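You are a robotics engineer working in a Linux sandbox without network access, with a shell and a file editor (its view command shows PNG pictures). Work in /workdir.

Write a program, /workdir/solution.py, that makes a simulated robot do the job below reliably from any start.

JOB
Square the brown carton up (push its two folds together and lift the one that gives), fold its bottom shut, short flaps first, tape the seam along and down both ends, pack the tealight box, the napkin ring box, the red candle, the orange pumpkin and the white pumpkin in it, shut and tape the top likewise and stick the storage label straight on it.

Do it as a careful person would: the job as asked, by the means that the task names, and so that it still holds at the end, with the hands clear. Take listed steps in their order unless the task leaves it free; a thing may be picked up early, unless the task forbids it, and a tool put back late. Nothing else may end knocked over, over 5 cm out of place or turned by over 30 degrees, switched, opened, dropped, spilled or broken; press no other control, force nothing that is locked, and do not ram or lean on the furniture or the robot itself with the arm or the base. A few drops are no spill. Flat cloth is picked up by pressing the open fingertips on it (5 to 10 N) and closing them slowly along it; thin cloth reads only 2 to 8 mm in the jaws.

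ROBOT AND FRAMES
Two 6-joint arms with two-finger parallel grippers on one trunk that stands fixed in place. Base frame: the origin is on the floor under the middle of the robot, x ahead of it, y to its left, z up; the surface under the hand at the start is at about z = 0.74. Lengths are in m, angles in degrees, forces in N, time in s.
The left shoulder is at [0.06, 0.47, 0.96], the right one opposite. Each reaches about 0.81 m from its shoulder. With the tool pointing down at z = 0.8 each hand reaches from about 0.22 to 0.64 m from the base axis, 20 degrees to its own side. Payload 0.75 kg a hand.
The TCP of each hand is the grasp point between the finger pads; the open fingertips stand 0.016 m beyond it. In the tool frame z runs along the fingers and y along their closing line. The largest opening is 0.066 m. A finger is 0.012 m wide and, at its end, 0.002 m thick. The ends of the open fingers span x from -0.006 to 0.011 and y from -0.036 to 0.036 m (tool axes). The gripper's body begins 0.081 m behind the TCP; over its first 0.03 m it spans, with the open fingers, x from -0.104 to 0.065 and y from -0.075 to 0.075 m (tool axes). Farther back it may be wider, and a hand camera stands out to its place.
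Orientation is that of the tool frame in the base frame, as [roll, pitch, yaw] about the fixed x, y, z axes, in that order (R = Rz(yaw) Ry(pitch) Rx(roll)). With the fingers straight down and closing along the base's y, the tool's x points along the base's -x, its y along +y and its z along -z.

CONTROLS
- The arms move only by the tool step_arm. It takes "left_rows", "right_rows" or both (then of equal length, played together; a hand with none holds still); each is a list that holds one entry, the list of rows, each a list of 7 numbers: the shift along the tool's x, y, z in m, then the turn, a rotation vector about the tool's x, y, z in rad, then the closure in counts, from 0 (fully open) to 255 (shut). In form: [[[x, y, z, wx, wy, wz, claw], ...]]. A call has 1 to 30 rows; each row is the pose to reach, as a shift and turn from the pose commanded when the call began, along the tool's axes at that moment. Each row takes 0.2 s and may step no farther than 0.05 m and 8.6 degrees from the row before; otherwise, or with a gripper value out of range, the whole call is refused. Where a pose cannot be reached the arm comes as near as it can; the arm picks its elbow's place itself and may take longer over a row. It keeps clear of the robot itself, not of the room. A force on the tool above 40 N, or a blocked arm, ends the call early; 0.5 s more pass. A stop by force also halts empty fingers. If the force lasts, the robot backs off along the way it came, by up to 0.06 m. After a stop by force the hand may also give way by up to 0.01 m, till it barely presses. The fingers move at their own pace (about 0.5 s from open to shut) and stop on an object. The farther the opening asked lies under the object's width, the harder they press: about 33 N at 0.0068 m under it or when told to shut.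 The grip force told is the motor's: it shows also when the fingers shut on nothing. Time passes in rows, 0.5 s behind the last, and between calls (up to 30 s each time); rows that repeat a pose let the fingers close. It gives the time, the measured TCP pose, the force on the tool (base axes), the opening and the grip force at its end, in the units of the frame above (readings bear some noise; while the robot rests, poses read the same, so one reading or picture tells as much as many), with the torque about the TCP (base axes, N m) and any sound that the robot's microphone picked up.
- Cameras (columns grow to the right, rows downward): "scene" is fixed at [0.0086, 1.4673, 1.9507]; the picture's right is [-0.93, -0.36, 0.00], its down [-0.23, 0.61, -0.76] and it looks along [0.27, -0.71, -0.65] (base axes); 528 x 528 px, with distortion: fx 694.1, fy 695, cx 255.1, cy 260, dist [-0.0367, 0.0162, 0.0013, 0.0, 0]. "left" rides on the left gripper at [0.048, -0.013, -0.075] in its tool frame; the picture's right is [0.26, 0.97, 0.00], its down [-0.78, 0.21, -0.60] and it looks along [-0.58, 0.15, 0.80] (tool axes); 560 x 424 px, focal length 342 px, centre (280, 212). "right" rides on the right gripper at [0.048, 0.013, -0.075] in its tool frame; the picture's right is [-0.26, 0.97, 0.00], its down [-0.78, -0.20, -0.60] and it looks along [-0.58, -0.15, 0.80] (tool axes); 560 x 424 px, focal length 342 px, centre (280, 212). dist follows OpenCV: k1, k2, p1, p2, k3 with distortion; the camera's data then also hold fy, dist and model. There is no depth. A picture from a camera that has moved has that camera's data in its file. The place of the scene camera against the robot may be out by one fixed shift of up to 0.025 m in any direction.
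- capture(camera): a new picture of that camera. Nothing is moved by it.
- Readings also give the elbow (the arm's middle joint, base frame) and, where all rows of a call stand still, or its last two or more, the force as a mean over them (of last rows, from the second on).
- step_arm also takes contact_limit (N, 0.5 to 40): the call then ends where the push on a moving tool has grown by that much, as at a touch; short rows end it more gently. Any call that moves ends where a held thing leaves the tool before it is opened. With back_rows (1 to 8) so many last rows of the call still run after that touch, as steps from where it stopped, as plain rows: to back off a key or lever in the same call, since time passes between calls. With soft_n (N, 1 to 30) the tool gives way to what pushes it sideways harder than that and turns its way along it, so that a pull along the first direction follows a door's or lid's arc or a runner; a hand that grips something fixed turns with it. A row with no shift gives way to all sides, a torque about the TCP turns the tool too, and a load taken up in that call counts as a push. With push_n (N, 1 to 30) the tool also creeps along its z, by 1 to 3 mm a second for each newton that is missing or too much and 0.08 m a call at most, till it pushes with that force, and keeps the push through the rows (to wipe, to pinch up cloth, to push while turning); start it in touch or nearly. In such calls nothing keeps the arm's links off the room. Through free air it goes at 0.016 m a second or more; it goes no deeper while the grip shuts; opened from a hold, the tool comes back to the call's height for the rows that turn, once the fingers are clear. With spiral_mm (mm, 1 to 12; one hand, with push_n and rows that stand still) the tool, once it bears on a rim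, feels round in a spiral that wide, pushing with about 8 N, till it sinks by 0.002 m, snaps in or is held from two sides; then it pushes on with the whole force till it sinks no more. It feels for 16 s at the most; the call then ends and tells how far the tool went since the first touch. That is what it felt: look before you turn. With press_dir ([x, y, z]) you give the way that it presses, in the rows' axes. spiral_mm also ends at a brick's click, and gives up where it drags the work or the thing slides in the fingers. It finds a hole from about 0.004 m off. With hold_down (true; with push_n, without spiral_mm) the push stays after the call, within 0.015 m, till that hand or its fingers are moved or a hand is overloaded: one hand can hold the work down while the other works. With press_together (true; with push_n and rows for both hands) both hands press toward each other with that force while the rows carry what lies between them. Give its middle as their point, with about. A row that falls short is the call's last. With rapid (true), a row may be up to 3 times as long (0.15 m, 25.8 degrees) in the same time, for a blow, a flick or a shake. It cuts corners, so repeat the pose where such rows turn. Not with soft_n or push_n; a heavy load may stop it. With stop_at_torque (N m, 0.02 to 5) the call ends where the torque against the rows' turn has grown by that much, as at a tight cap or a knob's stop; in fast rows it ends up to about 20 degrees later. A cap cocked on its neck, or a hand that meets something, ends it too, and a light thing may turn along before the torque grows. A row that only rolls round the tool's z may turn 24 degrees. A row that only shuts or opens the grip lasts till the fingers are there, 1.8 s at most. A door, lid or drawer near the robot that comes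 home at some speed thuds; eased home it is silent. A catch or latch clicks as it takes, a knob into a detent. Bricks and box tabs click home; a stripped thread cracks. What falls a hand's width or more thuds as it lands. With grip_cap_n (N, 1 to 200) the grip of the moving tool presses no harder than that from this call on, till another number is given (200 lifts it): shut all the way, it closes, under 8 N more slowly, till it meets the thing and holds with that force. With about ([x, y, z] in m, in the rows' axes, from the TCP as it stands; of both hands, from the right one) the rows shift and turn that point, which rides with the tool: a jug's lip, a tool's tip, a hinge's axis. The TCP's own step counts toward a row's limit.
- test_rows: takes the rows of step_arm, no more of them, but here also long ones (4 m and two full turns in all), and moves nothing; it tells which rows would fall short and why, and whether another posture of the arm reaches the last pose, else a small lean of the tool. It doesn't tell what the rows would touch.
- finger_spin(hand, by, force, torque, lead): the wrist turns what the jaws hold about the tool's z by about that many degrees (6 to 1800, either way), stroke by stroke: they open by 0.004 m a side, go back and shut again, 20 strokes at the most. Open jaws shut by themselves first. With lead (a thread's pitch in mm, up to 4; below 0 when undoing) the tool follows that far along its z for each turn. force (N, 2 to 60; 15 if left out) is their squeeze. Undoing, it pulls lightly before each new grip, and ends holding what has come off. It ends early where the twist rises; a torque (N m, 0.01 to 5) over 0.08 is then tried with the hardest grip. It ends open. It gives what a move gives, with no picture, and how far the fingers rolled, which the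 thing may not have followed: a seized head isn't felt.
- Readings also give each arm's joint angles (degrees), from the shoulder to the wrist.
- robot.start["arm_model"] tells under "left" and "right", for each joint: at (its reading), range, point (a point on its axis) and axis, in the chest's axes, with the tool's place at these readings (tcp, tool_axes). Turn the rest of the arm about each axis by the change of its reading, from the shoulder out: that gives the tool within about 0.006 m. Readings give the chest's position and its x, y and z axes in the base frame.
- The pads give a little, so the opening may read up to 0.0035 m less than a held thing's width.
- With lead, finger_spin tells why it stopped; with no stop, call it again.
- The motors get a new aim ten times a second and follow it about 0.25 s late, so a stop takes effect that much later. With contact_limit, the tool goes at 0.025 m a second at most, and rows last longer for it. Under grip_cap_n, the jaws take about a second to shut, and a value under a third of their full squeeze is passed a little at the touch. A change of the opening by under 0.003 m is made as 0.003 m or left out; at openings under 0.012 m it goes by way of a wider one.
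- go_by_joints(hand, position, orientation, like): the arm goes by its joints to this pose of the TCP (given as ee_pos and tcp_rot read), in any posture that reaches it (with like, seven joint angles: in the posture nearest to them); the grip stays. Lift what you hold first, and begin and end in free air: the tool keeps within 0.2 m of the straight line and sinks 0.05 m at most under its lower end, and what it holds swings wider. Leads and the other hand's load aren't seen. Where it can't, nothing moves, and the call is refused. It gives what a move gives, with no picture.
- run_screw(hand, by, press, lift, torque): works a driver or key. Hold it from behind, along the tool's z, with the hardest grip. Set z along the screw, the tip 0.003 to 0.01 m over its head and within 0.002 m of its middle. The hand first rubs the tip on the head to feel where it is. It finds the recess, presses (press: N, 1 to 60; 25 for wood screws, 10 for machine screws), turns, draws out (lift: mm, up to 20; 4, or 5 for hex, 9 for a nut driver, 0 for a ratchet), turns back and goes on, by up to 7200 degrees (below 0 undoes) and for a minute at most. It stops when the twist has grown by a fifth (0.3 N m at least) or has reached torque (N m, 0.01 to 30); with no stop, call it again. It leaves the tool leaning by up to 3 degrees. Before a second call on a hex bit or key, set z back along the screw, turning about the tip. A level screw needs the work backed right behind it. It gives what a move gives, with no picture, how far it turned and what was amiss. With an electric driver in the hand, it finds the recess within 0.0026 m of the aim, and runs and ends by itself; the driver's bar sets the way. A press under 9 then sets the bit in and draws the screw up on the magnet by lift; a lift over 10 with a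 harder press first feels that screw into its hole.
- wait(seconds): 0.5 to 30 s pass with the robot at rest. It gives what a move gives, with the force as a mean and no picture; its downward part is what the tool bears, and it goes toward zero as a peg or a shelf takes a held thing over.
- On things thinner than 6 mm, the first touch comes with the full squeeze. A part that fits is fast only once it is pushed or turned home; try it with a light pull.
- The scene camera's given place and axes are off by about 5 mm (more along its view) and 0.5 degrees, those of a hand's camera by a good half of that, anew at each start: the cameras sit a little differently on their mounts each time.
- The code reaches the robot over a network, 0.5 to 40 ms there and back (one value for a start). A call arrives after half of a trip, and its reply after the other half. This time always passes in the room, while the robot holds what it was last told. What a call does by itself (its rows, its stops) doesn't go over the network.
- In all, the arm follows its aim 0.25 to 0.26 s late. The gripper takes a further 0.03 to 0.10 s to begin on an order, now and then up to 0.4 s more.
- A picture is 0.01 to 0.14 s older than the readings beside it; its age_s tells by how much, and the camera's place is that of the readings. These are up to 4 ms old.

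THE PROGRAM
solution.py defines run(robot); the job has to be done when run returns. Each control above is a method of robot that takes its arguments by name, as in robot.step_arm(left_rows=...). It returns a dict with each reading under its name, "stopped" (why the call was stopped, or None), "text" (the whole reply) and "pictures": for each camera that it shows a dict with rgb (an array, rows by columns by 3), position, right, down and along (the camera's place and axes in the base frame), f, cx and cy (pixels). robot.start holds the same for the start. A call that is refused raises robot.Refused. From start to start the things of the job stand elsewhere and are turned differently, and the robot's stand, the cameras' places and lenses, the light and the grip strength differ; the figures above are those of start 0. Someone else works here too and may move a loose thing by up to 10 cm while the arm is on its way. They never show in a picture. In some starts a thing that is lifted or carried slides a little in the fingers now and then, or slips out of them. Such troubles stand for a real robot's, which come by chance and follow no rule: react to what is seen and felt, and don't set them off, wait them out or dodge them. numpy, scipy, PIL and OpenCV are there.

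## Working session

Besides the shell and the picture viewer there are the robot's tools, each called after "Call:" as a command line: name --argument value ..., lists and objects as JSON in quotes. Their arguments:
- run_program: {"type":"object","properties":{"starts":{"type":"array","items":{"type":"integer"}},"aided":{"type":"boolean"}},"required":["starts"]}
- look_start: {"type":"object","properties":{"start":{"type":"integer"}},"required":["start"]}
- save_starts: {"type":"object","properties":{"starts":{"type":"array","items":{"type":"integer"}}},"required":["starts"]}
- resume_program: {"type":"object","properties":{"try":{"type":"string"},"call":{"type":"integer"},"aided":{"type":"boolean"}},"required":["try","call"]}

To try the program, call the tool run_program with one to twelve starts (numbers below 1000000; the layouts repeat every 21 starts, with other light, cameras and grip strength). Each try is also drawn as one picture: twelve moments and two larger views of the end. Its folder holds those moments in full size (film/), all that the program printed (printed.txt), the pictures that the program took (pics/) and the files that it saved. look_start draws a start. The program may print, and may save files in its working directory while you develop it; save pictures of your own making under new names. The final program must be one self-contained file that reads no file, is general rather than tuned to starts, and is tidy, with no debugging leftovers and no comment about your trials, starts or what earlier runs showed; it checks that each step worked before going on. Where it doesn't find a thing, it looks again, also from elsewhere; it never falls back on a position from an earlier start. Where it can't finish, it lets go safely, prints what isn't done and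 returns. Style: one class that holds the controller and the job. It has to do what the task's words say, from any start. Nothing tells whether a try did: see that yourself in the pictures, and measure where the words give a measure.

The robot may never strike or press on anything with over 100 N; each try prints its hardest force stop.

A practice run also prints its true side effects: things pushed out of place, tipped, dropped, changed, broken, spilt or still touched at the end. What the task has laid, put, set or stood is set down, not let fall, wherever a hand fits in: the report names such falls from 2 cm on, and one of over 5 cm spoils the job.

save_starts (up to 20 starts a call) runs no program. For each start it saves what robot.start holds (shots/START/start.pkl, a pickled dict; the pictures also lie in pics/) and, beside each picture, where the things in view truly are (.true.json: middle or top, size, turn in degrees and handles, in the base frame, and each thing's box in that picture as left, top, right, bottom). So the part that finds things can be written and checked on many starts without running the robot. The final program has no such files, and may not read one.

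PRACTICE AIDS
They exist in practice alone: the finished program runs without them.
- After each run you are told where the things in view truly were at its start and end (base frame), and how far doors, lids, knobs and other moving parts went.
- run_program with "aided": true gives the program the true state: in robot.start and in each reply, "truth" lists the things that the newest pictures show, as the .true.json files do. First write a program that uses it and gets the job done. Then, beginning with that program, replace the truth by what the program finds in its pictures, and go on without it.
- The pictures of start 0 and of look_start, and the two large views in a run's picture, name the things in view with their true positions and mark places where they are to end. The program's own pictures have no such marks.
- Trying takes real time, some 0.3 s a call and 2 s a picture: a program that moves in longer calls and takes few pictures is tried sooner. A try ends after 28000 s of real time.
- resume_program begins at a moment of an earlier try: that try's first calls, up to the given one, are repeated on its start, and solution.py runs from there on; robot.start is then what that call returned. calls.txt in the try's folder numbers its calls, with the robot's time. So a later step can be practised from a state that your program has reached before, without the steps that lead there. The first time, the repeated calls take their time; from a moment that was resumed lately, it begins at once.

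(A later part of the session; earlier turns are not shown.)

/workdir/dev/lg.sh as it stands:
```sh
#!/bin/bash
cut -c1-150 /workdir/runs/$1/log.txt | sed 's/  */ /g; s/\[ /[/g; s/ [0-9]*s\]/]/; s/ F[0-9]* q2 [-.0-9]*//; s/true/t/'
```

```bash
cd /workdir/dev && cat > x_t.py <<'E'
import glob,re,os,sys
rows=[]
for d in sorted(glob.glob('/workdir/runs/*_start*')):
    n=os.path.basename(d)
    if int(n[:3])<80 or not os.path.exists(d+'/log.txt'): continue
    L=[re.sub(r'\s+',' ',l).replace('[ ','[') for l in open(d+'/log.txt')]
    cur=None;step=''
    for l in L:
        if 'STEP' in l: step=l.split('STEP')[1].strip()
        m=re.search(r'grasp tape gun \S+ (\S+)',l)
        if m: grip=m.group(1)
        if 'plan right roll' in l:
            cur=dict(n=n,step=step,opt=re.search(r'roll (\[.*?\])',l).group(1),pts=[],tape=[],last='');rows.append(cur);seen=0
        if cur is None: continue
        if ' rips ' in l: seen+=1; cur['pts']=[]; cur['last']=l.split()[-1]
        m=re.search(r'\] (\d\.\d) \[(\S+) (\S+) (\S+)\] true \[(\S+) (\S+) (\S+)\].*w[\d.]+ ?(\w*)',l)
        if m and float(m.group(1))>=2 and int(m.group(3))>125: cur['pts'].append('%s:%s/%s%s'%(m.group(1),m.group(4),m.group(7),'R' if 'rip' in m.group(8) else ''))
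        if re.search(r'\] tape ',l):
            t=l.split()[-3:]
            if t[-1]!='.' and not cur['tape']: cur['tape']=t
for r in rows:
    if r['tape']: print(r['n'],r['step'],r['opt'].replace(' ',''),r['last'],' '.join(r['pts']),'|',' '.join(r['tape']))
E
python3 x_t.py | sed 's/_start/s/' | tail -75
```

```text
086s4 seal [80,0,0] 113.] 2.0:45/44 2.0:30/28 2.0:14/12 | 78 76 80
086s4 seal2 [76,10,15] 114.] 2.0:32/24 2.0:35/26 2.5:34/20 | 76 75 2
086s4 seal2 [80,15,15] 110.] 2.0:37/32 2.0:28/19 2.5:30/19 | 78 76 72
087s16 seal [80,0,0] 113.] 2.0:55/61 2.5:56/62 3.0:56/61 3.5:56/60 4.0:56/62 4.5:56/61 | 80 79 0
087s3 seal [80,0,0] 113.] 2.0:49/51 2.0:14/15 | 80 78 80
087s4 seal [80,0,0] 111.] 2.0:14/7 | 80 73 75
094s2 seal [80,0,0] 110.]  | 75 71 71
095s10 seal [80,0,0] 110.] 2.0:9/13 | 81 78 78
095s10 seal2 [80,15,15] 110.] 2.0:41/42 2.0:8/9 | 77 76 71
095s11 seal [80,0,0] 109.] 2.0:41/44 2.0:11/12 | 82 80 74
095s11 seal2 [80,20,15] 105.] 2.0:37/35 2.0:12/10 | 79 79 74
095s12 seal [80,0,0] 105.] 2.0:40/40 2.0:12/13 | 81 81 73
095s12 seal2 [80,20,15] 110.] 2.0:39/35 2.0:10/7 2.5:9/5 | 82 77 73
095s13 seal [80,0,0] 113.]  | 81 81 77
095s13 seal2 [80,20,15] 111.] 2.0:10/15 | 77 75 61
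095s15 seal [80,0,0] 114.] 2.0:40/43 2.0:12/14 | 84 86 79
095s15 seal2 [80,20,15] 103.] 2.0:32/25 2.0:5/-4 | 74 74 69
095s17 seal [80,0,0] 114.] 2.0:41/41 2.0:11/11 | 78 73 75
095s17 seal2 [80,20,15] 110.] 2.0:40/35 2.0:8/-1 2.5:7/-6 | 75 74 8
095s17 seal2 [80,20,15] 104.] 2.0:39/35 2.0:12/7 2.5:12/5 3.0:13/2 | 79 76 10
095s18 seal [80,0,0] 99.] 2.0:41/44 2.0:11/16 | 78 79 80
095s19 seal [80,0,0] 106.] 2.0:40/40 2.0:10/11 | 81 78 78
095s19 seal2 [80,20,15] 110.] 2.0:39/39 2.0:9/9 | 76 73 67
095s20 seal [80,0,0] 105.] 2.0:43/34 2.0:12/2 | 79 75 75
095s20 seal2 [80,15,15] 110.] 2.0:40/38 2.0:10/8 2.5:9/6 | 74 73 65
095s7 seal [80,0,0] 110.] 2.0:39/42 2.0:12/14 | 79 79 75
095s7 seal2 [80,15,15] 112.] 2.0:39/39 2.0:10/11 | 76 76 74
095s9 seal [80,0,0] 109.] 2.0:39/33 2.0:9/2 | 82 80 77
095s9 seal2 [80,20,15] 110.] 2.0:37/31 2.0:13/9 2.5:14/8 | 79 78 73
098s0 seal [80,0,0] 114.] 2.0:12/17 | 78 74 77
098s0 seal2 [80,15,15] 111.] 2.0:40/41 2.0:7/6 | 80 71 66
098s1 seal [80,0,0] 110.] 2.0:40/37 2.0:10/7 | 79 76 80
098s1 seal2 [80,20,15] 103.] 2.0:37/34 2.0:12/9 2.5:11/9 3.0:11/7 | 74 75 67
098s16 seal [80,0,0] 99.] 2.0:36/38 2.0:12/13 | 77 71 84
098s18 seal [80,0,0] 111.] 2.0:6/11 2.5:6/11 3.0:5/10 | 78 85 82
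098s2 seal [80,0,0] 110.]  | 72 67 72
098s3 seal [80,0,0] 111.] 2.0:41/44 2.0:13/14 | 76 78 73
098s3 seal2 [80,15,15] 110.] 2.0:40/43 2.0:12/13 2.5:12/12 | 81 84 74
098s4 seal [80,0,0] 111.] 2.0:38/27 2.0:9/-5 2.5:9/-6 3.0:10/-11 3.5:9/-17 | 81 80 1
098s4 seal [80,0,0] 111.] 2.0:8/10 | 83 83 82
098s4 seal2 [80,15,15] 110.] 2.0:37/33 2.0:10/1 2.5:9/-6 | 75 75 4
098s4 seal2 [80,15,15] 110.] 2.0:4/1 2.5:3/-8 | 76 73 5
098s5 seal [80,0,0] 112.] 2.0:40/36 2.0:11/8 | 79 77 75
098s6 seal [80,0,0] 94.] 2.0:40/42 2.0:12/10 | 77 72 76
098s6 seal2 [80,15,15] 110.] 2.0:41/39 2.0:8/5 2.5:7/-2 3.0:8/-7 | 77 3 8
098s6 seal2 [80,15,15] 112.] 2.0:40/34 2.0:7/-1 2.5:7/-7 | 82 74 10
099s6 seal [70,0,22] 112.] 2.0:39/34 2.5:40/29 | 2 4 12
100s6 seal [75,0,15] 110.] 2.0:41/38 2.5:40/33 2.0:17/9 | 82 89 85
101s21 seal [90,0,0] 114.] 2.0:17/22 | 69 71 0
101s21 seal [90,0,0] 107.] 2.0:40/44 2.0:17/20 | 75 72 0
101s21 seal [90,0,0] 106.] 2.0:17/21 | 76 73 0
101s21 seal2 [65,15,15] 109.] 2.0:12/12 | 68 68 66
101s23 seal [80,0,0] 110.] 2.0:41/44 2.0:17/20 | 78 78 5
101s23 seal [90,0,0] 104.] 2.0:42/43 2.0:17/19 | 61 67 0
101s25 seal [80,0,0] 109.] 2.0:13/9 | 72 70 72
101s25 seal2 [65,15,15] 113.] 2.0:40/37 2.5:41/37 2.0:15/12 2.5:15/12 | 76 77 62
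101s26 seal [80,0,0] 104.] 2.0:41/38 2.0:16/12 | 73 68 70
101s26 seal2 [65,15,15] 104.] 2.0:38/34 2.0:18/13 | 77 86 80
101s29 seal [80,0,0] 111.] 2.0:42/41 2.0:15/16 | 76 76 74
101s29 seal2 [65,0,15] 111.] 2.0:14/12 2.5:14/11 | 74 73 68
101s34 seal [90,0,0] 113.] 2.0:19/15 | 70 63 75
101s34 seal2 [70,0,15] 111.] 2.0:37/34 2.5:37/24 2.0:17/2 | 0 5 72
101s34 seal2 [70,0,15] 109.] 2.0:36/35 2.5:35/33 3.0:33/21 2.0:19/4 2.5:18/2 | 75 74 66
101s35 seal [80,0,0] 98.]  | 83 79 2
101s37 seal [70,0,0] 112.] 2.0:29/31 2.0:17/19 2.5:18/19 3.0:18/19 3.5:18/17 | 68 67 -2
101s37 seal [70,0,0] 110.] 2.0:34/36 2.0:17/19 2.5:16/16 3.0:15/14 | 70 71 67
101s37 seal2 [65,15,15] 106.] 2.0:15/16 2.5:16/14 | 80 76 63
101s39 seal [80,0,0] 113.] 2.0:39/47 2.0:19/26 | 78 78 3
101s39 seal [90,0,0] 110.] 2.0:41/44 2.0:17/18 | 79 78 0
101s39 seal [90,0,0] 110.] 2.0:40/46 2.0:22/28 | 81 79 1
101s39 seal2 [75,0,15] 114.] 2.0:37/39 2.0:15/16 | 78 80 76
101s40 seal [80,0,0] 99.] 2.0:39/42 2.0:18/19 | 70 70 1
101s40 seal [90,0,0] 110.] 2.0:42/43 2.0:16/18 | 84 77 -5
101s40 seal [90,0,0] 109.] 2.0:43/44 2.0:16/16 | 72 75 74
101s40 seal2 [70,0,15] 114.] 2.0:35/36 2.0:18/20 | 80 75 15
```

```bash
cd /workdir/dev && sh lg.sh 101_start40 | sed -n '431,$p' | grep -E "\] tape|\] [2-5]\.[05] " | cut -c1-100; grep -n "END_SPOTS\|TAPE_SPOTS\|^SEAM\|TOP_PRESS" ../src/*.py | grep -v 50_tape; cat > x_t.py <<'E'
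import glob,re,os,sys,numpy as np
first=[];sh=[]
for d in sorted(glob.glob('/workdir/runs/*_start*')):
    n=os.path.basename(d)
    if int(n[:3])<94 or not os.path.exists(d+'/log.txt'): continue
    L=[re.sub(r'\s+',' ',l).replace('[ ','[') for l in open(d+'/log.txt')]
    cur=None;step=''
    for l in L:
        if 'STEP' in l: step=l.split('STEP')[1].strip()
        if 'plan right roll' in l:
            cur=dict(n=n,step=step,z=None,tape=[]);first.append(cur)
        if cur is None: continue
        m=re.search(r'\] (\d\.\d) \[(\S+) (\S+) (\S+)\] true \[(\S+) (\S+) (\S+)\]',l)
        if m and float(m.group(1))>=2 and int(m.group(3))<-125 and cur['z'] is None: cur['z']=(int(m.group(4)),int(m.group(7)))
        if re.search(r'\] tape ',l): cur['tape'].append([np.nan if x=='.' else int(x) for x in l.split()[-18:]])
for st in ('seal','seal2'):
    print(st,' '.join('%d/%d:%d'%(*r['z'],np.nanmax(np.array(r['tape'])[:,0])) for r in first if r['step']==st and r['z'] and r['tape']))
M=np.array([np.nanmax(np.array(r['tape'])[:4],0) for r in first if r['tape']])
for k in range(18): print(k,np.sort(M[:,k])[:14 if k<17 else 30].astype(int))
E
python3 x_t.py 2>/dev/null
```

```text
[936] 2.0 [0 -132 14] t [1 -135 11] sw [0 0] w21.6 
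[937] 2.5 [0 -132 14] t [2 -135 10] sw [0 1] w21.6 
[938] 3.0 [0 -132 14] t [2 -135 10] sw [0 1] w21.6 rip
[941] 2.0 [1 -133 34] t [1 -135 31] sw [0 0] w21.6 
[942] 2.5 [1 -133 34] t [1 -135 31] sw [0 0] w21.6 
[943] 3.0 [1 -133 34] t [1 -135 31] sw [0 0] w21.6 
[944] 3.5 [1 -133 34] t [2 -135 31] sw [0 1] w21.6 rip
[947] 2.0 [-1 -133 54] t [1 -135 51] sw [0 0] w21.6 rip
[997] 2.0 [-5 140 35] t [-4 138 36] sw [1 0] w21.6 rip
[1000] 2.0 [-4 140 18] t [-4 138 20] sw [0 0] w21.6 rip
[1030] tape . . . 65 67 70 69 71 71 73 75 70 71 70 . . . .
[1030] tape . . . 57 53 53 48 44 36 30 24 19 14 12 13 . . .
[1030] tape . . . . . . 56 58 61 65 61 64 68 70 69 80 75 15
[1030] tape 32 32 37 -2 -2 0 0 4 8 11 15 18 21 23 31 . . .
../src/10_ctrl.py:149:SEAM, TOP_PRESS = (-0.1, 0.114), 7.0
../src/10_ctrl.py:150:END_SPOTS = np.array([0.014, 0.033, 0.052])
../src/10_ctrl.py:151:TAPE_SPOTS = [*[(np.array([0, -END, z]), -Y) for z in (0.008, 0.028, 0.048)],
../src/10_ctrl.py:211:        self.bare = np.ones(len(TAPE_SPOTS), bool)
seal 15/9:46 15/13:46 15/16:32 14/15:20 15/12:40 16/6:54 16/10:52 14/17:53 12/10:50 15/15:45 13/12:49 15/11:49 12/15:37 12/3:0 15/13:48 14/11:42 15/10:48 16/11:50 16/7:34 16/11:34 17/15:44 17/12:38 16/14:40 17/13:47 13/13:42 14/13:49 17/16:52 15/4:44 16/20:46 14/6:50 14/11:41
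seal2 14/10:40 15/13:38 15/16:28 14/11:19 12/15:42 15/13:50 14/14:58 17/18:39 15/14:46 15/12:41 15/14:40 15/13:46 15/11:40 17/10:51 15/12:35 17/14:30 14/10:50 17/17:43 15/17:45 12/11:43 14/18:42 14/12:42 14/11:32
0 [ 0  9 19 27 28 32 32 34 35 36 37 38 38 39]
1 [13 17 27 31 32 34 36 36 38 38 38 38 39 39]
2 [10 19 26 32 32 32 36 37 37 38 39 39 40 40]
3 [59 61 62 63 65 65 65 65 66 66 66 66 66 66]
4 [56 62 64 64 65 65 65 65 66 66 66 66 66 66]
5 [64 64 64 65 65 65 65 66 66 67 67 67 67 67]
6 [65 66 66 66 66 66 67 67 68 68 68 68 68 68]
7 [63 67 67 67 67 68 68 68 68 68 69 69 69 69]
8 [65 66 66 66 67 68 69 69 69 69 69 69 69 69]
9 [67 68 68 68 68 68 69 69 69 69 69 69 70 70]
10 [66 67 68 68 68 69 69 69 69 69 69 70 70 70]
11 [66 66 67 68 68 68 69 69 69 69 69 69 70 70]
12 [68 68 69 69 69 69 69 69 69 69 69 70 70 70]
13 [67 68 68 69 69 69 69 69 69 69 70 70 70 70]
14 [ 8 52 53 54 65 67 67 68 68 68 69 69 69 69]
15 [ 0  2 68 70 74 74 74 75 75 75 75 75 76 76]
16 [ 3  4  5 67 71 71 71 72 72 73 73 73 73 73]
17 [-2  0  0  0  1  1  2  3  4  5  5  8  8 10 10 12 15 61 62 63 65 66 66 67
 67 67 68 69 71 71]
```

```bash
cd /workdir && cat src/15_plan.py
```

```text
    # ---------------------------------------------------------------- planning moves

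    def room(self, *without):
        """Solids of the furniture, the loose things and the carton (filled, unless a hand is in it), but for those named."""
        solids = [] if "table" in without else [block(np.eye(4), [0, -1, 0], [1.2, 1, TABLE])]
        solids += [block(np.eye(4), [-0.3, -0.6, 0], [0.17 + self.berth, 0.6, 0.835 + self.berth]), *self.fixtures]
        for name, frame in self.things.items():
            if name not in without:
                solids += thing_solids(name, frame)
        if "carton" in without or not self.carton:
            return solids
        if not (self.lies() or self.inside(self.goal("left")) or self.inside(self.goal("right"))):
            solids.append((self.carton.frame, np.array([*HALF, CREASE[1]]) - 0.005))
        return solids + carton_solids(self.carton) + self.contents()

    def contents(self):
        """Solids of the items in the carton."""
        return [solid for name, frame in self.packed.items() for solid in thing_solids(name, self.carton.frame @ frame)]

    def margin(self, hand, q, solids, width=0.066):
        """How far an arm, its hand and what it holds keep from solids in a posture."""
        arm = self.arms[hand]
        joints, tool = arm_chain(hand, q + arm.offsets)[0], self.tool_at(hand, q)
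        points = [apply(tool, HAND_POINTS), apply(tool, finger_points(width))]
        if arm.holds:
            points += [apply(frame, block_points(-half, half, 0.025) if len(half) == 3 else lathe([half, half * [1, -1]]))
                       for frame, half in thing_solids(arm.holds, tool @ arm.grip)]
        upper_arm = pose((joints[1] + joints[2]) / 2, aim(joints[2] - joints[1], X + Y)), np.array([0.05, 0.15])
        return min(clearance(np.vstack(points), [*solids, upper_arm]), clearance(np.linspace(joints[2], joints[3], 12), solids, 0.095) - 0.045)

    def route(self, hand, target):
        """Postures by way of which an arm gets to a target posture clear of everything, and without holding the gun flat.

        Ways are grown at random from both ends till two of them can be joined.
        """
        armed = self.arms[hand].holds == GUN
        ends = np.array([self.arms[hand].goal, target])
        behind = block(pose([0.69, 0.1, TABLE], turn(Y, 38)), [0, -0.45, 0.12], [0.2, 0.45, 0.45])
        groups = [self.room(), self.arm_solids(OTHER[hand]), [behind]]
        margins = np.array([[self.margin(hand, q, solids) for q in ends] for solids in groups])
        steepest = max(0.4, *[abs(self.tool_at(hand, q)[2, 2]) for q in ends]) + 0.03 if armed else 1

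        def is_clear(q):
            gain = 0.04 * 0.99 ** tried * np.linalg.norm((ends - q) * SWEEP, axis=1)
            return abs(self.tool_at(hand, q)[2, 2]) <= steepest and all(
                self.margin(hand, q, solids) > min(0.03, *(near + gain)) - 0.004 for solids, near in zip(groups, margins))

        def is_open(start, end):
            return all(map(is_clear, self.dice.permutation(stages([start, end], 0.4))))

        def step_from(q):
            if self.dice.uniform() < 0.3:
                up, back = self.dice.uniform(0, 0.16), self.dice.uniform(0, 0.07) * self.dice.integers(2)
                return nearest_posture(hand, pose(up * Z) @ arm_chain(hand, q)[2] @ pose(-back * Z), q)[0]
            high = ends[self.dice.integers(2, size=6), range(6)]
            high[:3] = high[0] * self.dice.uniform(0.3, 1), *np.radians([-25, 115 if armed else 80])
            if armed:
                high[3:5] = np.copysign((1.5, 0.38), high[3:5])
            return q + min(1, self.dice.uniform(0, min(1.5, 0.2 + tried / 20))) * (self.dice.normal(high, min(0.4, tried / 300)) - q)

        ways = [[ends[0]]], [[ends[1]]]
        for tried in range(1200):
            own, others = ways[tried % 2], ways[1 - tried % 2]
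            way = own[int(len(own) * self.dice.uniform() ** 2)]
            if tried:
                way = [*way, step_from(way[-1])]
                if not (in_range(way[-1], 0.01) and way[-1][2] > 0.25 and is_open(*way[-2:])):
                    continue
                own.append(way)
            for other in sorted(others, key=lambda other: np.linalg.norm((other[-1] - way[-1]) * SWEEP))[:3]:
                if is_open(way[-1], other[-1]):
                    route = other + way[::-1] if tried % 2 else way + other[::-1]
                    if tried > 100: self.say("route", hand, tried, len(route), margins.ravel())
                    return self.straighten(hand, route, is_open)[1:]
        raise Unfinished(f"the {hand} arm finds no free way")

    def straighten(self, hand, route, is_open):
        """Cut a route's corners; what the hand holds is to go a short way, low and over the table."""
        arm = self.arms[hand]

        def effort(way):
            places = np.array([apply(self.tool_at(hand, q), arm.point / 2) for q in (way[0], *stages(way, 1))])
            risks = 1 + 4 * (places[1:, 2] - TABLE) + 40 * np.maximum(self.table_edge + 0.12 - places[1:, 0], 0)
            return np.linalg.norm(np.diff(places, axis=0), axis=1) @ risks + 0.03 * np.abs(np.diff(way, axis=0)).sum()

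        for _ in range(6 if arm.holds else 1):
            for k in range(len(route) - 2, 0, -1):
                if is_open(route[k - 1], route[k + 1]):
                    del route[k]
                    continue
                for _ in range(25 if arm.holds else 0):
                    toward = route[k - 1] + self.dice.uniform(size=6) * (route[k + 1] - route[k - 1]) - route[k]
                    way = [route[k - 1], self.dice.normal(route[k] + self.dice.uniform(size=6) ** 3 * toward, 0.08), route[k + 1]]
                    if in_range(way[1], 0.01) and effort(way) < effort(route[k - 1:k + 2]) and is_open(*way[:2]) and is_open(*way[1:]):
                        route[k] = way[1]
        return route

    def travel(self, hand, q):
        """Bring an arm to a posture, setting out anew if its wrist sticks on the way."""
        for last in (False, False, True):
            try:
                self.swing(**{hand: self.route(hand, q)})
                break
            except Unfinished as trouble:
                if last or "out of reach" not in str(trouble):
                    raise
        if not self.arms[hand].pinned:
            self.jump(hand, q)

    def follow(self, hand, q, path):
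        """Postures along a path of poses, beginning with q at the first; None if the arm cannot follow."""
        try:
            return self.track({hand: q}, {hand: path}, 0.15, 50, 0.03)[hand]
        except Unfinished:
            return None

    def best(self, hand, path_of, options, solids, width=0.066, enough=0.015, onward=False):
        """The option whose path a hand can follow with most room, the earlier ones being preferred.

        Gives the option, the posture to begin in and the room; None if there is no path to follow.
        With onward, the hand is to go straight to the path from where it is.
        """
        best, top = None, -np.inf
        for rank, option in enumerate(options):
            liking = -0.005 * rank / len(options)
            if top > enough + liking - 1e-4:
                break
            path = path_of(*option)
            if not all(self.postures(hand, tool) for tool in path):
                continue
            for q in (self.follow(hand, self.arms[hand].goal, path[:1]) or [])[-1:] if onward else self.postures(hand, path[0]):
                chain = self.follow(hand, q, path)
                if chain:
                    room = min(self.margin(hand, step, solids, width) for step in chain)
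                    straight = max(0, 0.3 - min(abs(step[4]) for step in chain))
                    merit = min(room, enough) + liking - straight / 40 - 1e-6 * np.abs(q - self.arms[hand].goal).sum()
                    if merit > top:
                        best, top = SimpleNamespace(option=option, path=path, posture=q, room=room), merit
        return best

    def can(self, *choices):
        """Whether there is room for the best of some choices."""
        found = self.best(*choices)
        return found is not None and found.room > -0.004

    def plan(self, hand, path_of, options=((),), solids=(), width=0.066, onward=False):
        """Like best, where the job cannot go on without a path."""
        found = self.best(hand, path_of, options, solids, width, onward=onward)
        if found is None or found.room < -0.012:
            raise Unfinished(f"the {hand} hand has no {'room' if found else 'reach'} for its {path_of.__name__}")
        self.say("plan", hand, path_of.__name__, [o for o in found.option if np.ndim(o) < 2], round(found.room * 1e3), *(np.degrees([self.arms[hand].goal, found.posture]).round().astype(int) if getattr(self, "verbose", 0) else ()))
        return found

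    def begin(self, hand, path_of, options=((),), solids=(), width=0.066):
        """Plan a path and bring the hand to its beginning."""
        found = self.plan(hand, path_of, options, solids, width)
        self.travel(hand, found.posture)
        return found

    def rest(self, *hands):
        for hand in hands:
            self.travel(hand, np.radians(GUN_REST if self.arms[hand].holds == GUN else REST))

    def aim_camera(self, hand, target, bearing=0, slope=55, distance=0.35):
        """Bring a hand's camera to face a target, from a bearing beside the way to its shoulder."""
        arm = self.arms[hand]
        home = unit((SHOULDER[hand] - target) * [1, 1, 0])
        solids = self.room() + self.arm_solids(OTHER[hand])
        choices = []
        for aside, lower, farther, roll in itertools.product((0, -20, 20, -40, 40), (0, -12, 12), (0, 0.06), range(0, 360, 45)):
            way = turn(Z, bearing + aside) @ turn(np.cross(home, Z), slope - lower) @ home
            tool = pose(target + (distance + farther) * way, aim(-way, home) @ turn(Z, roll)) @ inverse(arm.mount)
            choices += [(np.abs(q - arm.goal).sum() + abs(aside) / 8 + abs(lower) / 6 + 30 * farther, q)
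                        for q in self.postures(hand, tool, 0.1)]
        for _, q in sorted(choices, key=lambda choice: choice[0]):
            if self.margin(hand, q, solids) > 0.035:
                return self.travel(hand, q)
        raise Unfinished(f"the {hand} camera cannot be brought to face {np.round(target, 2)}")

    def view_of(self, hand, target, *where):
        """A picture of a target, past fingers that are open unless they hold something."""
        self.aim_camera(hand, target, *where)
        if self.arms[hand].claw != OPEN and not self.arms[hand].holds:
            self.claw(**{hand: OPEN})
        self.pause(0.5)
        return self.look(hand)
```

```bash
cd /workdir && cat src/10_ctrl.py
```

```text
def block_points(low, high, step=0.008):
    """Points all over the faces of an upright block."""
    grid = np.stack(np.meshgrid(*[np.linspace(a, b, int(np.ceil((b - a) / step)) + 1) for a, b in zip(low, high)]), -1)
    grid = grid.reshape(-1, 3)
    return grid[(np.isclose(grid, low) | np.isclose(grid, high)).any(1)]


def block(frame, low, high):
    """A solid: the frame at its middle and its half sizes."""
    low, high = np.asarray(low, float), np.asarray(high, float)
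    return frame @ pose((low + high) / 2), (high - low) / 2


def clearance(points, solids, enough=0.05):
    """Least distance from points to solids, up to what is enough; below zero where a point lies inside one.

    A solid with only two half sizes is an upright cylinder.
    """
    least = enough
    low, high = points.min(0), points.max(0)
    for frame, half in solids:
        if np.linalg.norm(np.clip(frame[:3, 3], low, high) - frame[:3, 3]) > np.linalg.norm(half) + max(least, 0):
            continue
        local = (points - frame[:3, 3]) @ frame[:3, :3]
        if len(half) == 2:
            local = np.column_stack([np.hypot(local[:, 0], local[:, 1]), local[:, 2]])
        beyond = np.abs(local) - half
        beyond = beyond[(beyond < least).all(1)]
        if len(beyond):
            least = min(least, (np.linalg.norm(np.maximum(beyond, 0), axis=1) + np.minimum(beyond.max(1), 0)).min())
    return least


def finger_points(width):
    """Points on the two tapering fingers, in the tool frame."""
    back, across, outer, side = np.reshape(np.meshgrid(np.arange(0, 0.088, 0.007), (-1, 0, 1), (0, 1), (-1, 1)), (4, -1))
    wide, thick = np.interp(back, [0, 0.056], [0.006, 0.027]), np.interp(back, [0, 0.056], [0.003, 0.025])
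    return np.column_stack([0.002 + across * wide, side * (width / 2 + outer * thick), TIP - back])


HAND_POINTS = np.vstack([block_points(low, high, 0.016) for low, high in HAND_BLOCKS])


def carton_at(frame, skew=0.0, upper=(0, 0, 0, 0), lower=(0, 0, 0, 0)):
    """A state of the carton: y runs along its seam, z toward its upper flaps, and sides count from +x round z."""
    return SimpleNamespace(frame=frame, skew=skew, upper=np.array(upper, float), lower=np.array(lower, float))


def altered(record, **changes):
    return SimpleNamespace(**{**vars(record), **changes})


def lying_carton(floor, opening):
    """The carton lying on a long wall, whose middle is floor, and opened by so many degrees."""
    middle = CARD * Z + turn(X, 90 - opening) @ Z * (HALF[0] - CARD / 2)
    return carton_at(floor @ pose(middle, turn(Y, -90)), opening - 90)


def wall_frame(carton, side):
    """Frame in the middle of a wall, with x out of it."""
    inner = turn(Z, 90 * side + carton.skew * (1 - side % 2)) @ X * (HALF[side % 2] - CARD / 2)
    return carton.frame @ pose(inner, turn(Z, 90 * side + carton.skew * (side % 2))) @ pose(X * CARD / 2)


def flap_frame(carton, side, angle, end=1):
    """Frame on a flap's crease, with z along the flap and x out of its outer face."""
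    return wall_frame(carton, side) @ pose(rotation=turn(X, 90 - 90 * end)) @ pose(CREASE[side % 2] * Z, turn(Y, -angle))


def carton_solids(carton):
    """The four walls, four upper and four lower flaps."""
    sizes = [np.array([CARD / 2, HALF[1 - side % 2] - CARD / 2, CREASE[side % 2]]) for side in range(4)]
    solids = [(wall_frame(carton, side), size) for side, size in enumerate(sizes)]
    for end, angles in ((1, carton.upper), (-1, carton.lower)):
        solids += [(flap_frame(carton, side, angle, end) @ pose(Z * FLAP / 2), np.array([CARD / 2, sizes[side][1] - 0.002, FLAP / 2]))
                   for side, angle in enumerate(angles)]
    return solids


def hidden(eye, points, solids):
    """Which points are hidden from an eye by solids."""
    out = np.zeros(len(points), bool)
    for frame, half in solids:
        start, way = apply(inverse(frame), eye), (points - eye) @ frame[:3, :3] + 1e-12
        shares = np.sort([(half - 0.0003 - start) / way, (0.0003 - half - start) / way], axis=0)
        out |= np.maximum(shares[0].max(1), 0) < np.minimum(shares[1].min(1), 1)
    return out


def along_lines(vertices, lines, step):
    """Spots at even steps along lines between vertices: the line of each, and its share of the way."""
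    counts = np.round(np.linalg.norm(vertices[lines[:, 0]] - vertices[lines[:, 1]], axis=1) / step).astype(int)
    return np.repeat(lines, counts, axis=0), np.concatenate([(np.arange(count) + 0.5) / count for count in counts])[:, None]


def corners(low, high):
    return np.array(list(itertools.product(*zip(low, high))))


def lathe(profile, middle=(0, 0)):
    """Points on a round body, given by radii and heights."""
    return np.array([(middle[0] + radius * np.cos(a), middle[1] + radius * np.sin(a), height)
                     for radius, height in profile for a in np.arange(24) * np.pi / 12])


FOOTPRINT = block_points([-0.09, -0.125, 0.03], [0.09, 0.125, 0.03], 0.02)
BLOCK_EDGES = np.array([(k, k | bit) for k in range(8) for bit in (1, 2, 4) if not k & bit])

# Colours against the table's, in logs: red over green, blue over green, and green from darkest to lightest.
COLOURS = {"wood": [(0.02, -0.04, -1.2, 0.4), (-0.07, 0.1, -1.2, 0.5), (0.1, -0.13, -1.2, -0.1), (0.18, -0.13, -1.5, -0.4),
                    (-0.15, 0.17, 0.0, 0.5), (-0.12, 0.27, 0.1, 0.6)],
           "other": [(0.2, 0.2, -1.0, 0.1), (-0.28, 0.43, -3.0, -0.4), (-0.05, 0.28, -3.0, -1.0)],
           "green": [(-0.95, 0.08, -0.6, 0.3), (-0.7, 0.15, -1.2, 0.5), (-0.5, 0.0, -1.8, -0.3)],
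           "blue": [(-0.62, 0.86, -1.2, 0.3), (-0.48, 0.7, -0.5, 0.5), (-0.36, 0.7, -1.8, -0.7)],
           "red": [(0.95, 0.25, -2.0, -0.3), (0.7, 0.15, -2.0, -0.9), (0.5, 0.39, -1.5, 0.0)],
           "orange": [(0.45, -0.55, -1.3, 0.4), (0.16, -0.52, -0.8, 0.4), (0.3, -0.27, -0.4, 0.6), (0.18, 0.0, 0.1, 0.7)],
           "white": [(-0.31, 0.42, -0.1, 2.0), (-0.24, 0.34, 0.55, 2.0)]}

# The loose things, each as convex parts with their colours, and how high its frame lies above the table.
GUN, LABEL = "tape gun", "label"
ROLL = lathe([(0.0535, -0.024), (0.0535, 0.024)], (0.137, 0.027))
PUMPKIN = lathe([(0.021, -0.019), (0.026, -0.011), (0.027, -0.002), (0.0245, 0.009), (0.016, 0.018)])
SHAPES = {"tealight box": [(("green",), corners((-0.041, -0.021, -0.018), (0.041, 0.021, 0.018)))],
          "napkin ring box": [(("blue",), corners((-0.045, -0.0225, -0.02), (0.045, 0.0225, 0.02)))],
          "red candle": [(("red",), lathe([(0.024, -0.019), (0.024, 0.019)]))],
          "orange pumpkin": [(("orange",), PUMPKIN)],
          "white pumpkin": [(("white",), PUMPKIN)],
          LABEL: [(("white",), corners((-0.057, -0.038, 0), (0.057, 0.038, 0)))],
          GUN: [(("red",), corners((-0.047, -0.0105, -0.014), (0.081, 0.0105, 0.014))),
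                (("red",), lathe([(0.037, 0.024)], (0.137, 0.027))),
                (("red", "orange"), ROLL)]}
PLATE = np.array([(x, y, -0.029) for x, y in ((0.059, -0.015), (0.19, -0.029), (0.238, -0.041), (0.245, -0.03), (0.162, 0.046), (0.059, 0.046))])
GUN_FROM_BELOW = [((), PLATE), (("red",), corners((-0.047, -0.0105, -0.014), (0.059, 0.0105, 0.014))),
                  (("red", "orange"), ROLL[ROLL[:, 1] > 0.05])]
REST_HEIGHT = {"tealight box": 0.018, "napkin ring box": 0.02, "red candle": 0.019, "orange pumpkin": 0.019,
               "white pumpkin": 0.019, LABEL: 0.075, GUN: 0.029}
ITEMS = ("tealight box", "napkin ring box", "red candle", "orange pumpkin", "white pumpkin")
SEARCH = 50
DROOP = 12
ROUND = ("red candle", "orange pumpkin", "white pumpkin")
ROLLER, ROLLER_RADIUS = np.array([0.2405, -0.035, 0.0]), 0.012
GUN_GRIP = pose([0.0655, 0, 0.012], aim(-Z, -Y))
GUN_MASS, GUN_MIDDLE = 0.5, (0.128, 0.01, 0)
GUN_LIES = [pose(height * Z, turn(Y, -slope) @ turn(X, roll))
            for height, slope, roll in ((0.029, 0, 0), (0.022, 0, 180), (0.0165, 7, 90), (0.027, 21, -90))]
GUN_TURNS = list(itertools.product((68, 60), (0, -15, -30, 15, -45, 35, -70, 60, -100), (0, 3, 5, 7, 9, 11)))

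# Taping: the roller's run along the seam and its press there, its heights on an end wall, and the spots to be covered.
SEAM, TOP_PRESS = (-0.1, 0.114), 7.0
END_SPOTS = np.array([0.014, 0.033, 0.052])
TAPE_SPOTS = [*[(np.array([0, -END, z]), -Y) for z in (0.008, 0.028, 0.048)],
              *[(np.array([0, y, TOP]), Z) for y in np.linspace(-0.109, 0.109, 12)],
              *[(np.array([0, END, z]), Y) for z in (0.048, 0.028, 0.008)]]

# Between which openings the jaws hold a thing.
HELD_WIDTH, ITEM_WIDTH = {GUN: (0.017, 0.027), LABEL: (-0.002, 0.004)}, (0.034, 0.06)

# How well a thing's colours have to match its shape, at the least.
LEAST_MATCH = {GUN: 0.9, LABEL: 0.15, "white pumpkin": 0.25}


def colour_kinds(picture):
    """How surely each pixel of a picture, in logs against the table, is of each kind of colour."""
    red, green, blue = np.moveaxis(picture, -1, 0)
    fits = {}
    for name, samples in COLOURS.items():
        distance = [(red - green - r) ** 2 + (blue - green - b) ** 2 + (green - np.clip(green, dark, light)) ** 2 for r, b, dark, light in samples]
        fits[name] = np.exp(-np.min(distance, axis=0) / 0.015) + 1e-30
    total = sum(fits.values())
    return {name: (fit / total).astype(np.float32) for name, fit in fits.items()}


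def shown_parts(name, frame):
    """The coloured parts of a thing that show as it lies."""
    return GUN_FROM_BELOW if name == GUN and frame[2, 2] < -0.95 else SHAPES[name]


def thing_solids(name, frame):
    """Solids round a loose thing."""
    solids = []
    for _, points in SHAPES[name]:
        middle, half = block(frame, points.min(0), points.max(0))
        solids.append((middle, half if len(points) == 8 else half[1:]))
    if name == GUN:
        solids[1] = block(frame, [0.17, -0.03, -0.028], [0.225, 0.02, 0.025])
        solids.append((frame @ pose([0.236, -0.026, 0]), np.array([0.021, 0.028])))
    return solids


class CartonPacker:
    """Drives the two arms through the job."""

    def __init__(self, robot):
        self.robot = robot
        self.dice = np.random.default_rng(0)
        self.things = {}
        self.berth = 0.0
        self.fixtures = [(pose(shoulder - 0.06 * Z), np.array([0.09, 0.11])) for shoulder in SHOULDER.values()]
        self.heard = ""
        self.carton = None
        self.guesses = []
        self.packed = {}
        self.packer = "left"
        self.gun_place = None
        self.gun_out = False
        self.weak_grip = False
        self.taped = False
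        self.passes = 0
        self.feeder = None
        self.label_aside = None
        self.bare = np.ones(len(TAPE_SPOTS), bool)
        self.troubles = 0
        self.table_edge = 0.2
        self.arms = {}
        for hand in HANDS:
            q = np.radians(np.delete(robot.start[f"{hand}_joint angles"], 2))
            self.arms[hand] = SimpleNamespace(
                read=q, goal=q, asked=q, sent=None, pinned=True, lean=np.zeros(6), trim=np.zeros(6), claw=OPEN, load=None,
                push=np.zeros(3), point=TIP * Z, holds=None, grip=None, wood=None,
                offsets=np.zeros(6), base=np.eye(4), mount=camera_mount(hand), width=0.066, force=np.zeros(3))
        self.note(robot.start)

    # ---------------------------------------------------------------- the controller

    def note(self, reply):
        """Take over the readings of a reply."""
        self.reply = reply
        self.heard += " ".join(line for line in reply["text"].splitlines() if line.startswith("heard"))
        for hand, arm in self.arms.items():
            rotation = Rotation.from_euler("xyz", reply[f"{hand}_tcp_rot"], degrees=True).as_matrix()
            told = np.radians(np.delete(reply[f"{hand}_joint angles"], 2))
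            fine = nearest_posture(hand, pose(reply[f"{hand}_ee_pos"], rotation), told)[0]
            arm.read = fine if np.abs(fine - told).max() < 0.004 else told
            arm.width = reply[f"{hand}_width"]
            arm.force = np.array(reply[f"{hand}_force"])
        return reply

    def tool_at(self, hand, q):
        """True pose of the tool at these joint readings."""
        arm = self.arms[hand]
        return arm.base @ arm_chain(hand, q + arm.offsets)[2]

    def tool(self, hand):
        return self.tool_at(hand, self.arms[hand].read)

    def goal(self, hand):
        return self.tool_at(hand, self.arms[hand].goal)

    def postures(self, hand, tool, margin=0.03):
        """Joint readings at which the tool truly has a pose."""
        arm = self.arms[hand]
        postures, spare = arm_postures(hand, inverse(arm.base) @ tool)
        return [q - arm.offsets for q in postures if spare > margin / 5 and in_range(q - arm.offsets, margin)]

    def posture(self, hand, tool, near, margin=0.01):
        """Joint readings, close to given ones, at which the tool has a pose.

        The tool may lean a little aside: where the wrist is nearly straight, so that the forearm need not spin round,
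        and where the shoulder cannot raise the arm.
        """
        arm = self.arms[hand]
        wanted, last = inverse(arm.base) @ tool, near + arm.offsets
        q, spare = nearest_posture(hand, wanted, last)
        free = np.ones(6)
        play = np.arcsin(min(1, np.interp(abs(q[4]), [0.2, 0.42], [0.15, 0]) / (abs(q[4]) + 1e-6)))
        if play:
            q, free[3] = q + np.clip((last - q)[3], -play, play) * np.array([0, 0, 0, 1, 0, -1]), 0
        if q[1] < last[1] and self.stalls(hand, near):
            q[1], free[1] = last[1], 0
        for _ in range(0 if free.all() else 5):
            _, axes, now = arm_chain(hand, q)
            miss = np.r_[apply(wanted, arm.point) - apply(now, arm.point), 0.01 * rotvec(wanted[:3, :3] @ now[:3, :3].T)]
            q += np.linalg.lstsq(np.hstack([levers(hand, q, arm.point), 0.01 * axes]).T * free, miss, rcond=None)[0]
        if spare < margin / 5 or not in_range(q - arm.offsets, margin):
            raise Unfinished(f"the {hand} hand cannot reach {np.round(tool[:3, 3], 3)}")
        return q - arm.offsets

    def stalls(self, hand, q):
        """Whether an arm and its load are stretched too far out for the shoulder to raise them."""
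        return self.arms[hand].load is not None and weight_torques(hand, q, self.arms[hand].load)[1] > MOST_LIFT

    def command(self, hand, q):
        """The pose to ask for so that the soft joints, with their sag and friction, arrive at q."""
        arm = self.arms[hand]
        arm.lean = np.clip(arm.lean + (q - arm.goal) / np.radians(0.08), -1, 1)
        arm.goal = q
        torques = weight_torques(hand, q, arm.load)
        lead = (FRICTION + FRICTION_PER_NM * np.abs(torques)) * arm.lean - SAG_PER_NM * torques
        strain = levers(hand, q, arm.point) @ arm.push / STIFFNESS
        lead += strain / max(1, np.linalg.norm(strain @ levers(hand, q, TIP * Z)) / MOST_LAG)
        arm.asked = q + lead + arm.trim
        return arm_chain(hand, arm.asked)[2]

    def jump(self, hand, q):
        """Go to a posture by an absolute command, which also pins down what the robot was last told.

        Close to the robot's body that is refused: the arm then stays where it is, and its command is only estimated.
        """
        arm = self.arms[hand]
        arm.sent, arm.pinned = self.command(hand, q), True
        try:
            self.note(self.robot.go_by_joints(
                hand=hand, position=arm.sent[:3, 3].tolist(), like=np.degrees(np.insert(q, 2, 0)).tolist(),
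                orientation=Rotation.from_matrix(arm.sent[:3, :3]).as_euler("xyz", degrees=True).tolist()))
        except self.robot.Refused:
            arm.goal = arm.read
            arm.sent, arm.pinned = self.command(hand, arm.read), False

    def play(self, tracks, pushes=None, jolts=2, **options):
        """Run joint tracks (hand -> postures, one a row) together.

        pushes gives the forces that hands are to exert by the last row, and from then on.
        jolts is how often the move is taken up again after a stop by force at a hand that pushes on purpose.
        """
        count = max(len(track) for track in tracks.values())
        ramps = {hand: np.linspace(arm.push, (pushes or {}).get(hand, arm.push), count + 1)[1:] for hand, arm in self.arms.items()}
        steps = {hand: np.pad(tracks.get(hand, [arm.goal]), ((0, count), (0, 0)), "edge")[:count] for hand, arm in self.arms.items()}
        for first in range(0, count, 30):
            rows = {f"{hand}_rows": [self.rows(hand, steps[hand][first:first + 30], ramps[hand][first:])] for hand in tracks}
            reply = self.note(self.robot.step_arm(**rows, rapid=True, **options))
            short = re.findall(r"(left|right) hand out of reach", reply["text"])
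            self.berth += 0.01 * ("meet the robot's body" in reply["text"])
            if reply["stopped"] or any(np.abs(self.arms[hand].read - self.arms[hand].goal).max() > 0.6 for hand in short):
                self.relax()
                jolt = re.search(r"row (\d+) \((left|right) hand\): the force", reply["stopped"] or "")
                if not (jolts and jolt and ramps[jolt[2]].any()):
                    raise Unfinished(f"a move fell short: {reply['stopped'] or 'out of reach'}")
                row = first + int(jolt[1]) - 1
                self.play({hand: np.linspace(arm.goal, steps[hand][row], 5) for hand, arm in self.arms.items()},
                          {hand: ramps[hand][row] * (0.8 if hand == jolt[2] else 1) for hand in HANDS}, jolts - 1)
                return self.play({hand: steps[hand][row:] for hand in tracks}, pushes, jolts - 1, **options)
            for hand in short:
                self.jump(hand, self.arms[hand].goal)

    def rows(self, hand, track, pushes):
        """The rows that lead a hand along a track while it exerts these forces."""
        arm, rows = self.arms[hand], []
        origin = inverse(arm.sent)
        for q, arm.push in zip(track, pushes):
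            arm.sent = self.command(hand, q)
            step = origin @ arm.sent
            rows.append([*step[:3, 3].tolist(), *rotvec(step[:3, :3]).tolist(), arm.claw])
        return rows

    def relax(self):
        """Let both hands stay where they are, without pushing."""
        for hand, arm in self.arms.items():
            arm.goal, arm.lean, arm.push = arm.read, np.zeros(6), np.zeros(3)
            self.jump(hand, arm.read)

    def track(self, starts, paths, speed, spin, margin=0.01):
        """Joint tracks that lead the tools from postures along straight lines through poses, in step with each other."""
        last = {hand: self.tool_at(hand, q) for hand, q in starts.items()}
        tracks = {hand: [q] for hand, q in starts.items()}
        for k in range(max(len(path) for path in paths.values())):
            ends = {hand: path[min(k, len(path) - 1)] for hand, path in paths.items()}
            time = max(np.max(np.divide(gap(last[hand], end), (speed, spin))) for hand, end in ends.items())
            done, shares = 0, list(np.linspace(1, 0, int(time / ROW_TIME - 1e-6) + 1, endpoint=False))
            while shares:
                row = {hand: self.posture(hand, blend(last[hand], end, shares[-1]), tracks[hand][-1], margin)
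                       for hand, end in ends.items()}
                if all(np.abs(q - tracks[hand][-1]).max() < 0.28 for hand, q in row.items()):
                    done = shares.pop()
                    for hand, q in row.items():
                        tracks[hand].append(q)
                elif shares[-1] - done > 1e-4:
                    shares.append((shares[-1] + done) / 2)
                else:
                    raise Unfinished("a wrist cannot follow its way")
            last = ends
        return {hand: track[1:] for hand, track in tracks.items()}

    def move(self, speed=0.15, spin=50, exact=False, pushes=None, **paths):
        """Move hands through true tool poses, as in move(left=pose, right=[pose, pose])."""
        paths = {hand: [path] if isinstance(path, np.ndarray) else list(path) for hand, path in paths.items()}
        self.play(self.track({hand: self.arms[hand].goal for hand in paths}, paths, speed, spin), pushes)
        if exact:
            self.settle(*paths)

    def swing(self, **routes):
        """Move hands through free air by turning their joints evenly from posture to posture."""
        tracks = {}
        for hand, route in routes.items():
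            arm = self.arms[hand]
            arm.trim, arm.push = np.zeros(6), np.zeros(3)
            tracks[hand] = stages([arm.goal, *route], 0.5 if arm.holds else 1.0)
        self.play(tracks)

    def settle(self, *hands, tolerance=0.0015):
        """In free air, trim the command till the tools are where they are meant to be."""
        for _ in range(3):
            off = [hand for hand in hands
                   if gap(self.tool(hand), self.goal(hand))[0] > tolerance and not self.stalls(hand, self.arms[hand].goal)]
            if not off:
                return
            for hand in off:
                arm = self.arms[hand]
                error = arm.goal - arm.read
                arm.trim = arm.trim + np.clip(error, -0.03, 0.03) * np.where(error * arm.lean > 0, 0.9, 0.3)
                arm.lean = np.clip(arm.lean + error / np.radians(0.15), -1, 1)
            self.play({hand: [self.arms[hand].goal] for hand in off})

    def claw(self, rows=3, cap=None, **closures):
        """Set grippers, as in claw(left=SHUT)."""
        for hand, closure in closures.items():
            self.arms[hand].claw = float(closure)
        options = {} if cap is None else {"grip_cap_n": cap}
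        self.play({hand: [self.arms[hand].goal] * rows for hand in closures}, **options)

    def press(self, rows=3, **forces):
        """Change the forces that hands exert where they are, as in press(left=-5 * Z)."""
        self.play({hand: [self.arms[hand].goal] * rows for hand in forces}, forces)

    def feel(self, way, most, *hands):
        """Move hands along a way in small steps, till each is held back by what it touches."""
        def strain(hand):
            return np.array([(self.goal(hand) - self.tool(hand))[:3, 3] @ way, -self.arms[hand].force @ way])

        limits = {hand: strain(hand) + (0.01, 15) for hand in hands}
        for _ in range(int(most / 0.002)):
            before = {hand: strain(hand) for hand in hands}
            self.move(**{hand: self.shifted(hand, 0.002 * way) for hand in hands})
            hands = [hand for hand in hands if (strain(hand) < limits[hand]).all()]
            limits.update({hand: strain(hand) + (0.0055, 12) for hand in hands if strain(hand)[0] < before[hand][0] + 0.0008})
            if not hands:
                return
        raise Unfinished(f"the {hands[0]} hand touches nothing")

    def felt(self, hand):
        """Force on a hand's working point, from how far its joints are pushed off their command."""
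        arm = self.arms[hand]
        torques = weight_torques(hand, arm.read, arm.load)
        doubt = FRICTION + FRICTION_PER_NM * np.abs(torques)
        off = (arm.read - arm.asked - SAG_PER_NM * torques) / doubt
        give = levers(hand, arm.read, arm.point) / (STIFFNESS * doubt)[:, None]
        return np.linalg.solve(give.T @ give + np.eye(3) / 15 ** 2, give.T @ off)

    def arm_solids(self, hand, q=None):
        """Blocks round an arm, its hand and what it holds."""
        arm = self.arms[hand]
        joints, _, tool = arm_chain(hand, (arm.read if q is None else q) + arm.offsets)
        links = [block(pose(a, aim(b - a, np.cross(Z, joints[3] - joints[0]))), [-0.035, -0.035, -0.03], [0.035, 0.035, 0.32])
                 for a, b in (joints[1:3], joints[2:4])]
        fingers = [block(tool, [0.002 - wide, -arm.width / 2 - wide, TIP - far], [0.002 + wide, arm.width / 2 + wide, TIP - near])
                   for near, far, wide in ((0, 0.02, 0.01), (0.02, 0.04, 0.018), (0.04, 0.086, 0.026))]
        return links + fingers + [block(tool, *ends) for ends in HAND_BLOCKS] + (
            thing_solids(arm.holds, tool @ arm.grip) if arm.holds else [])

    def shifted(self, hand, shift):
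        return pose(shift) @ self.goal(hand)

    def pause(self, seconds):
        self.note(self.robot.wait(seconds=seconds))

    def tip(self, hand):
        """Where a hand's working point is."""
        return apply(self.tool(hand), self.arms[hand].point)
```

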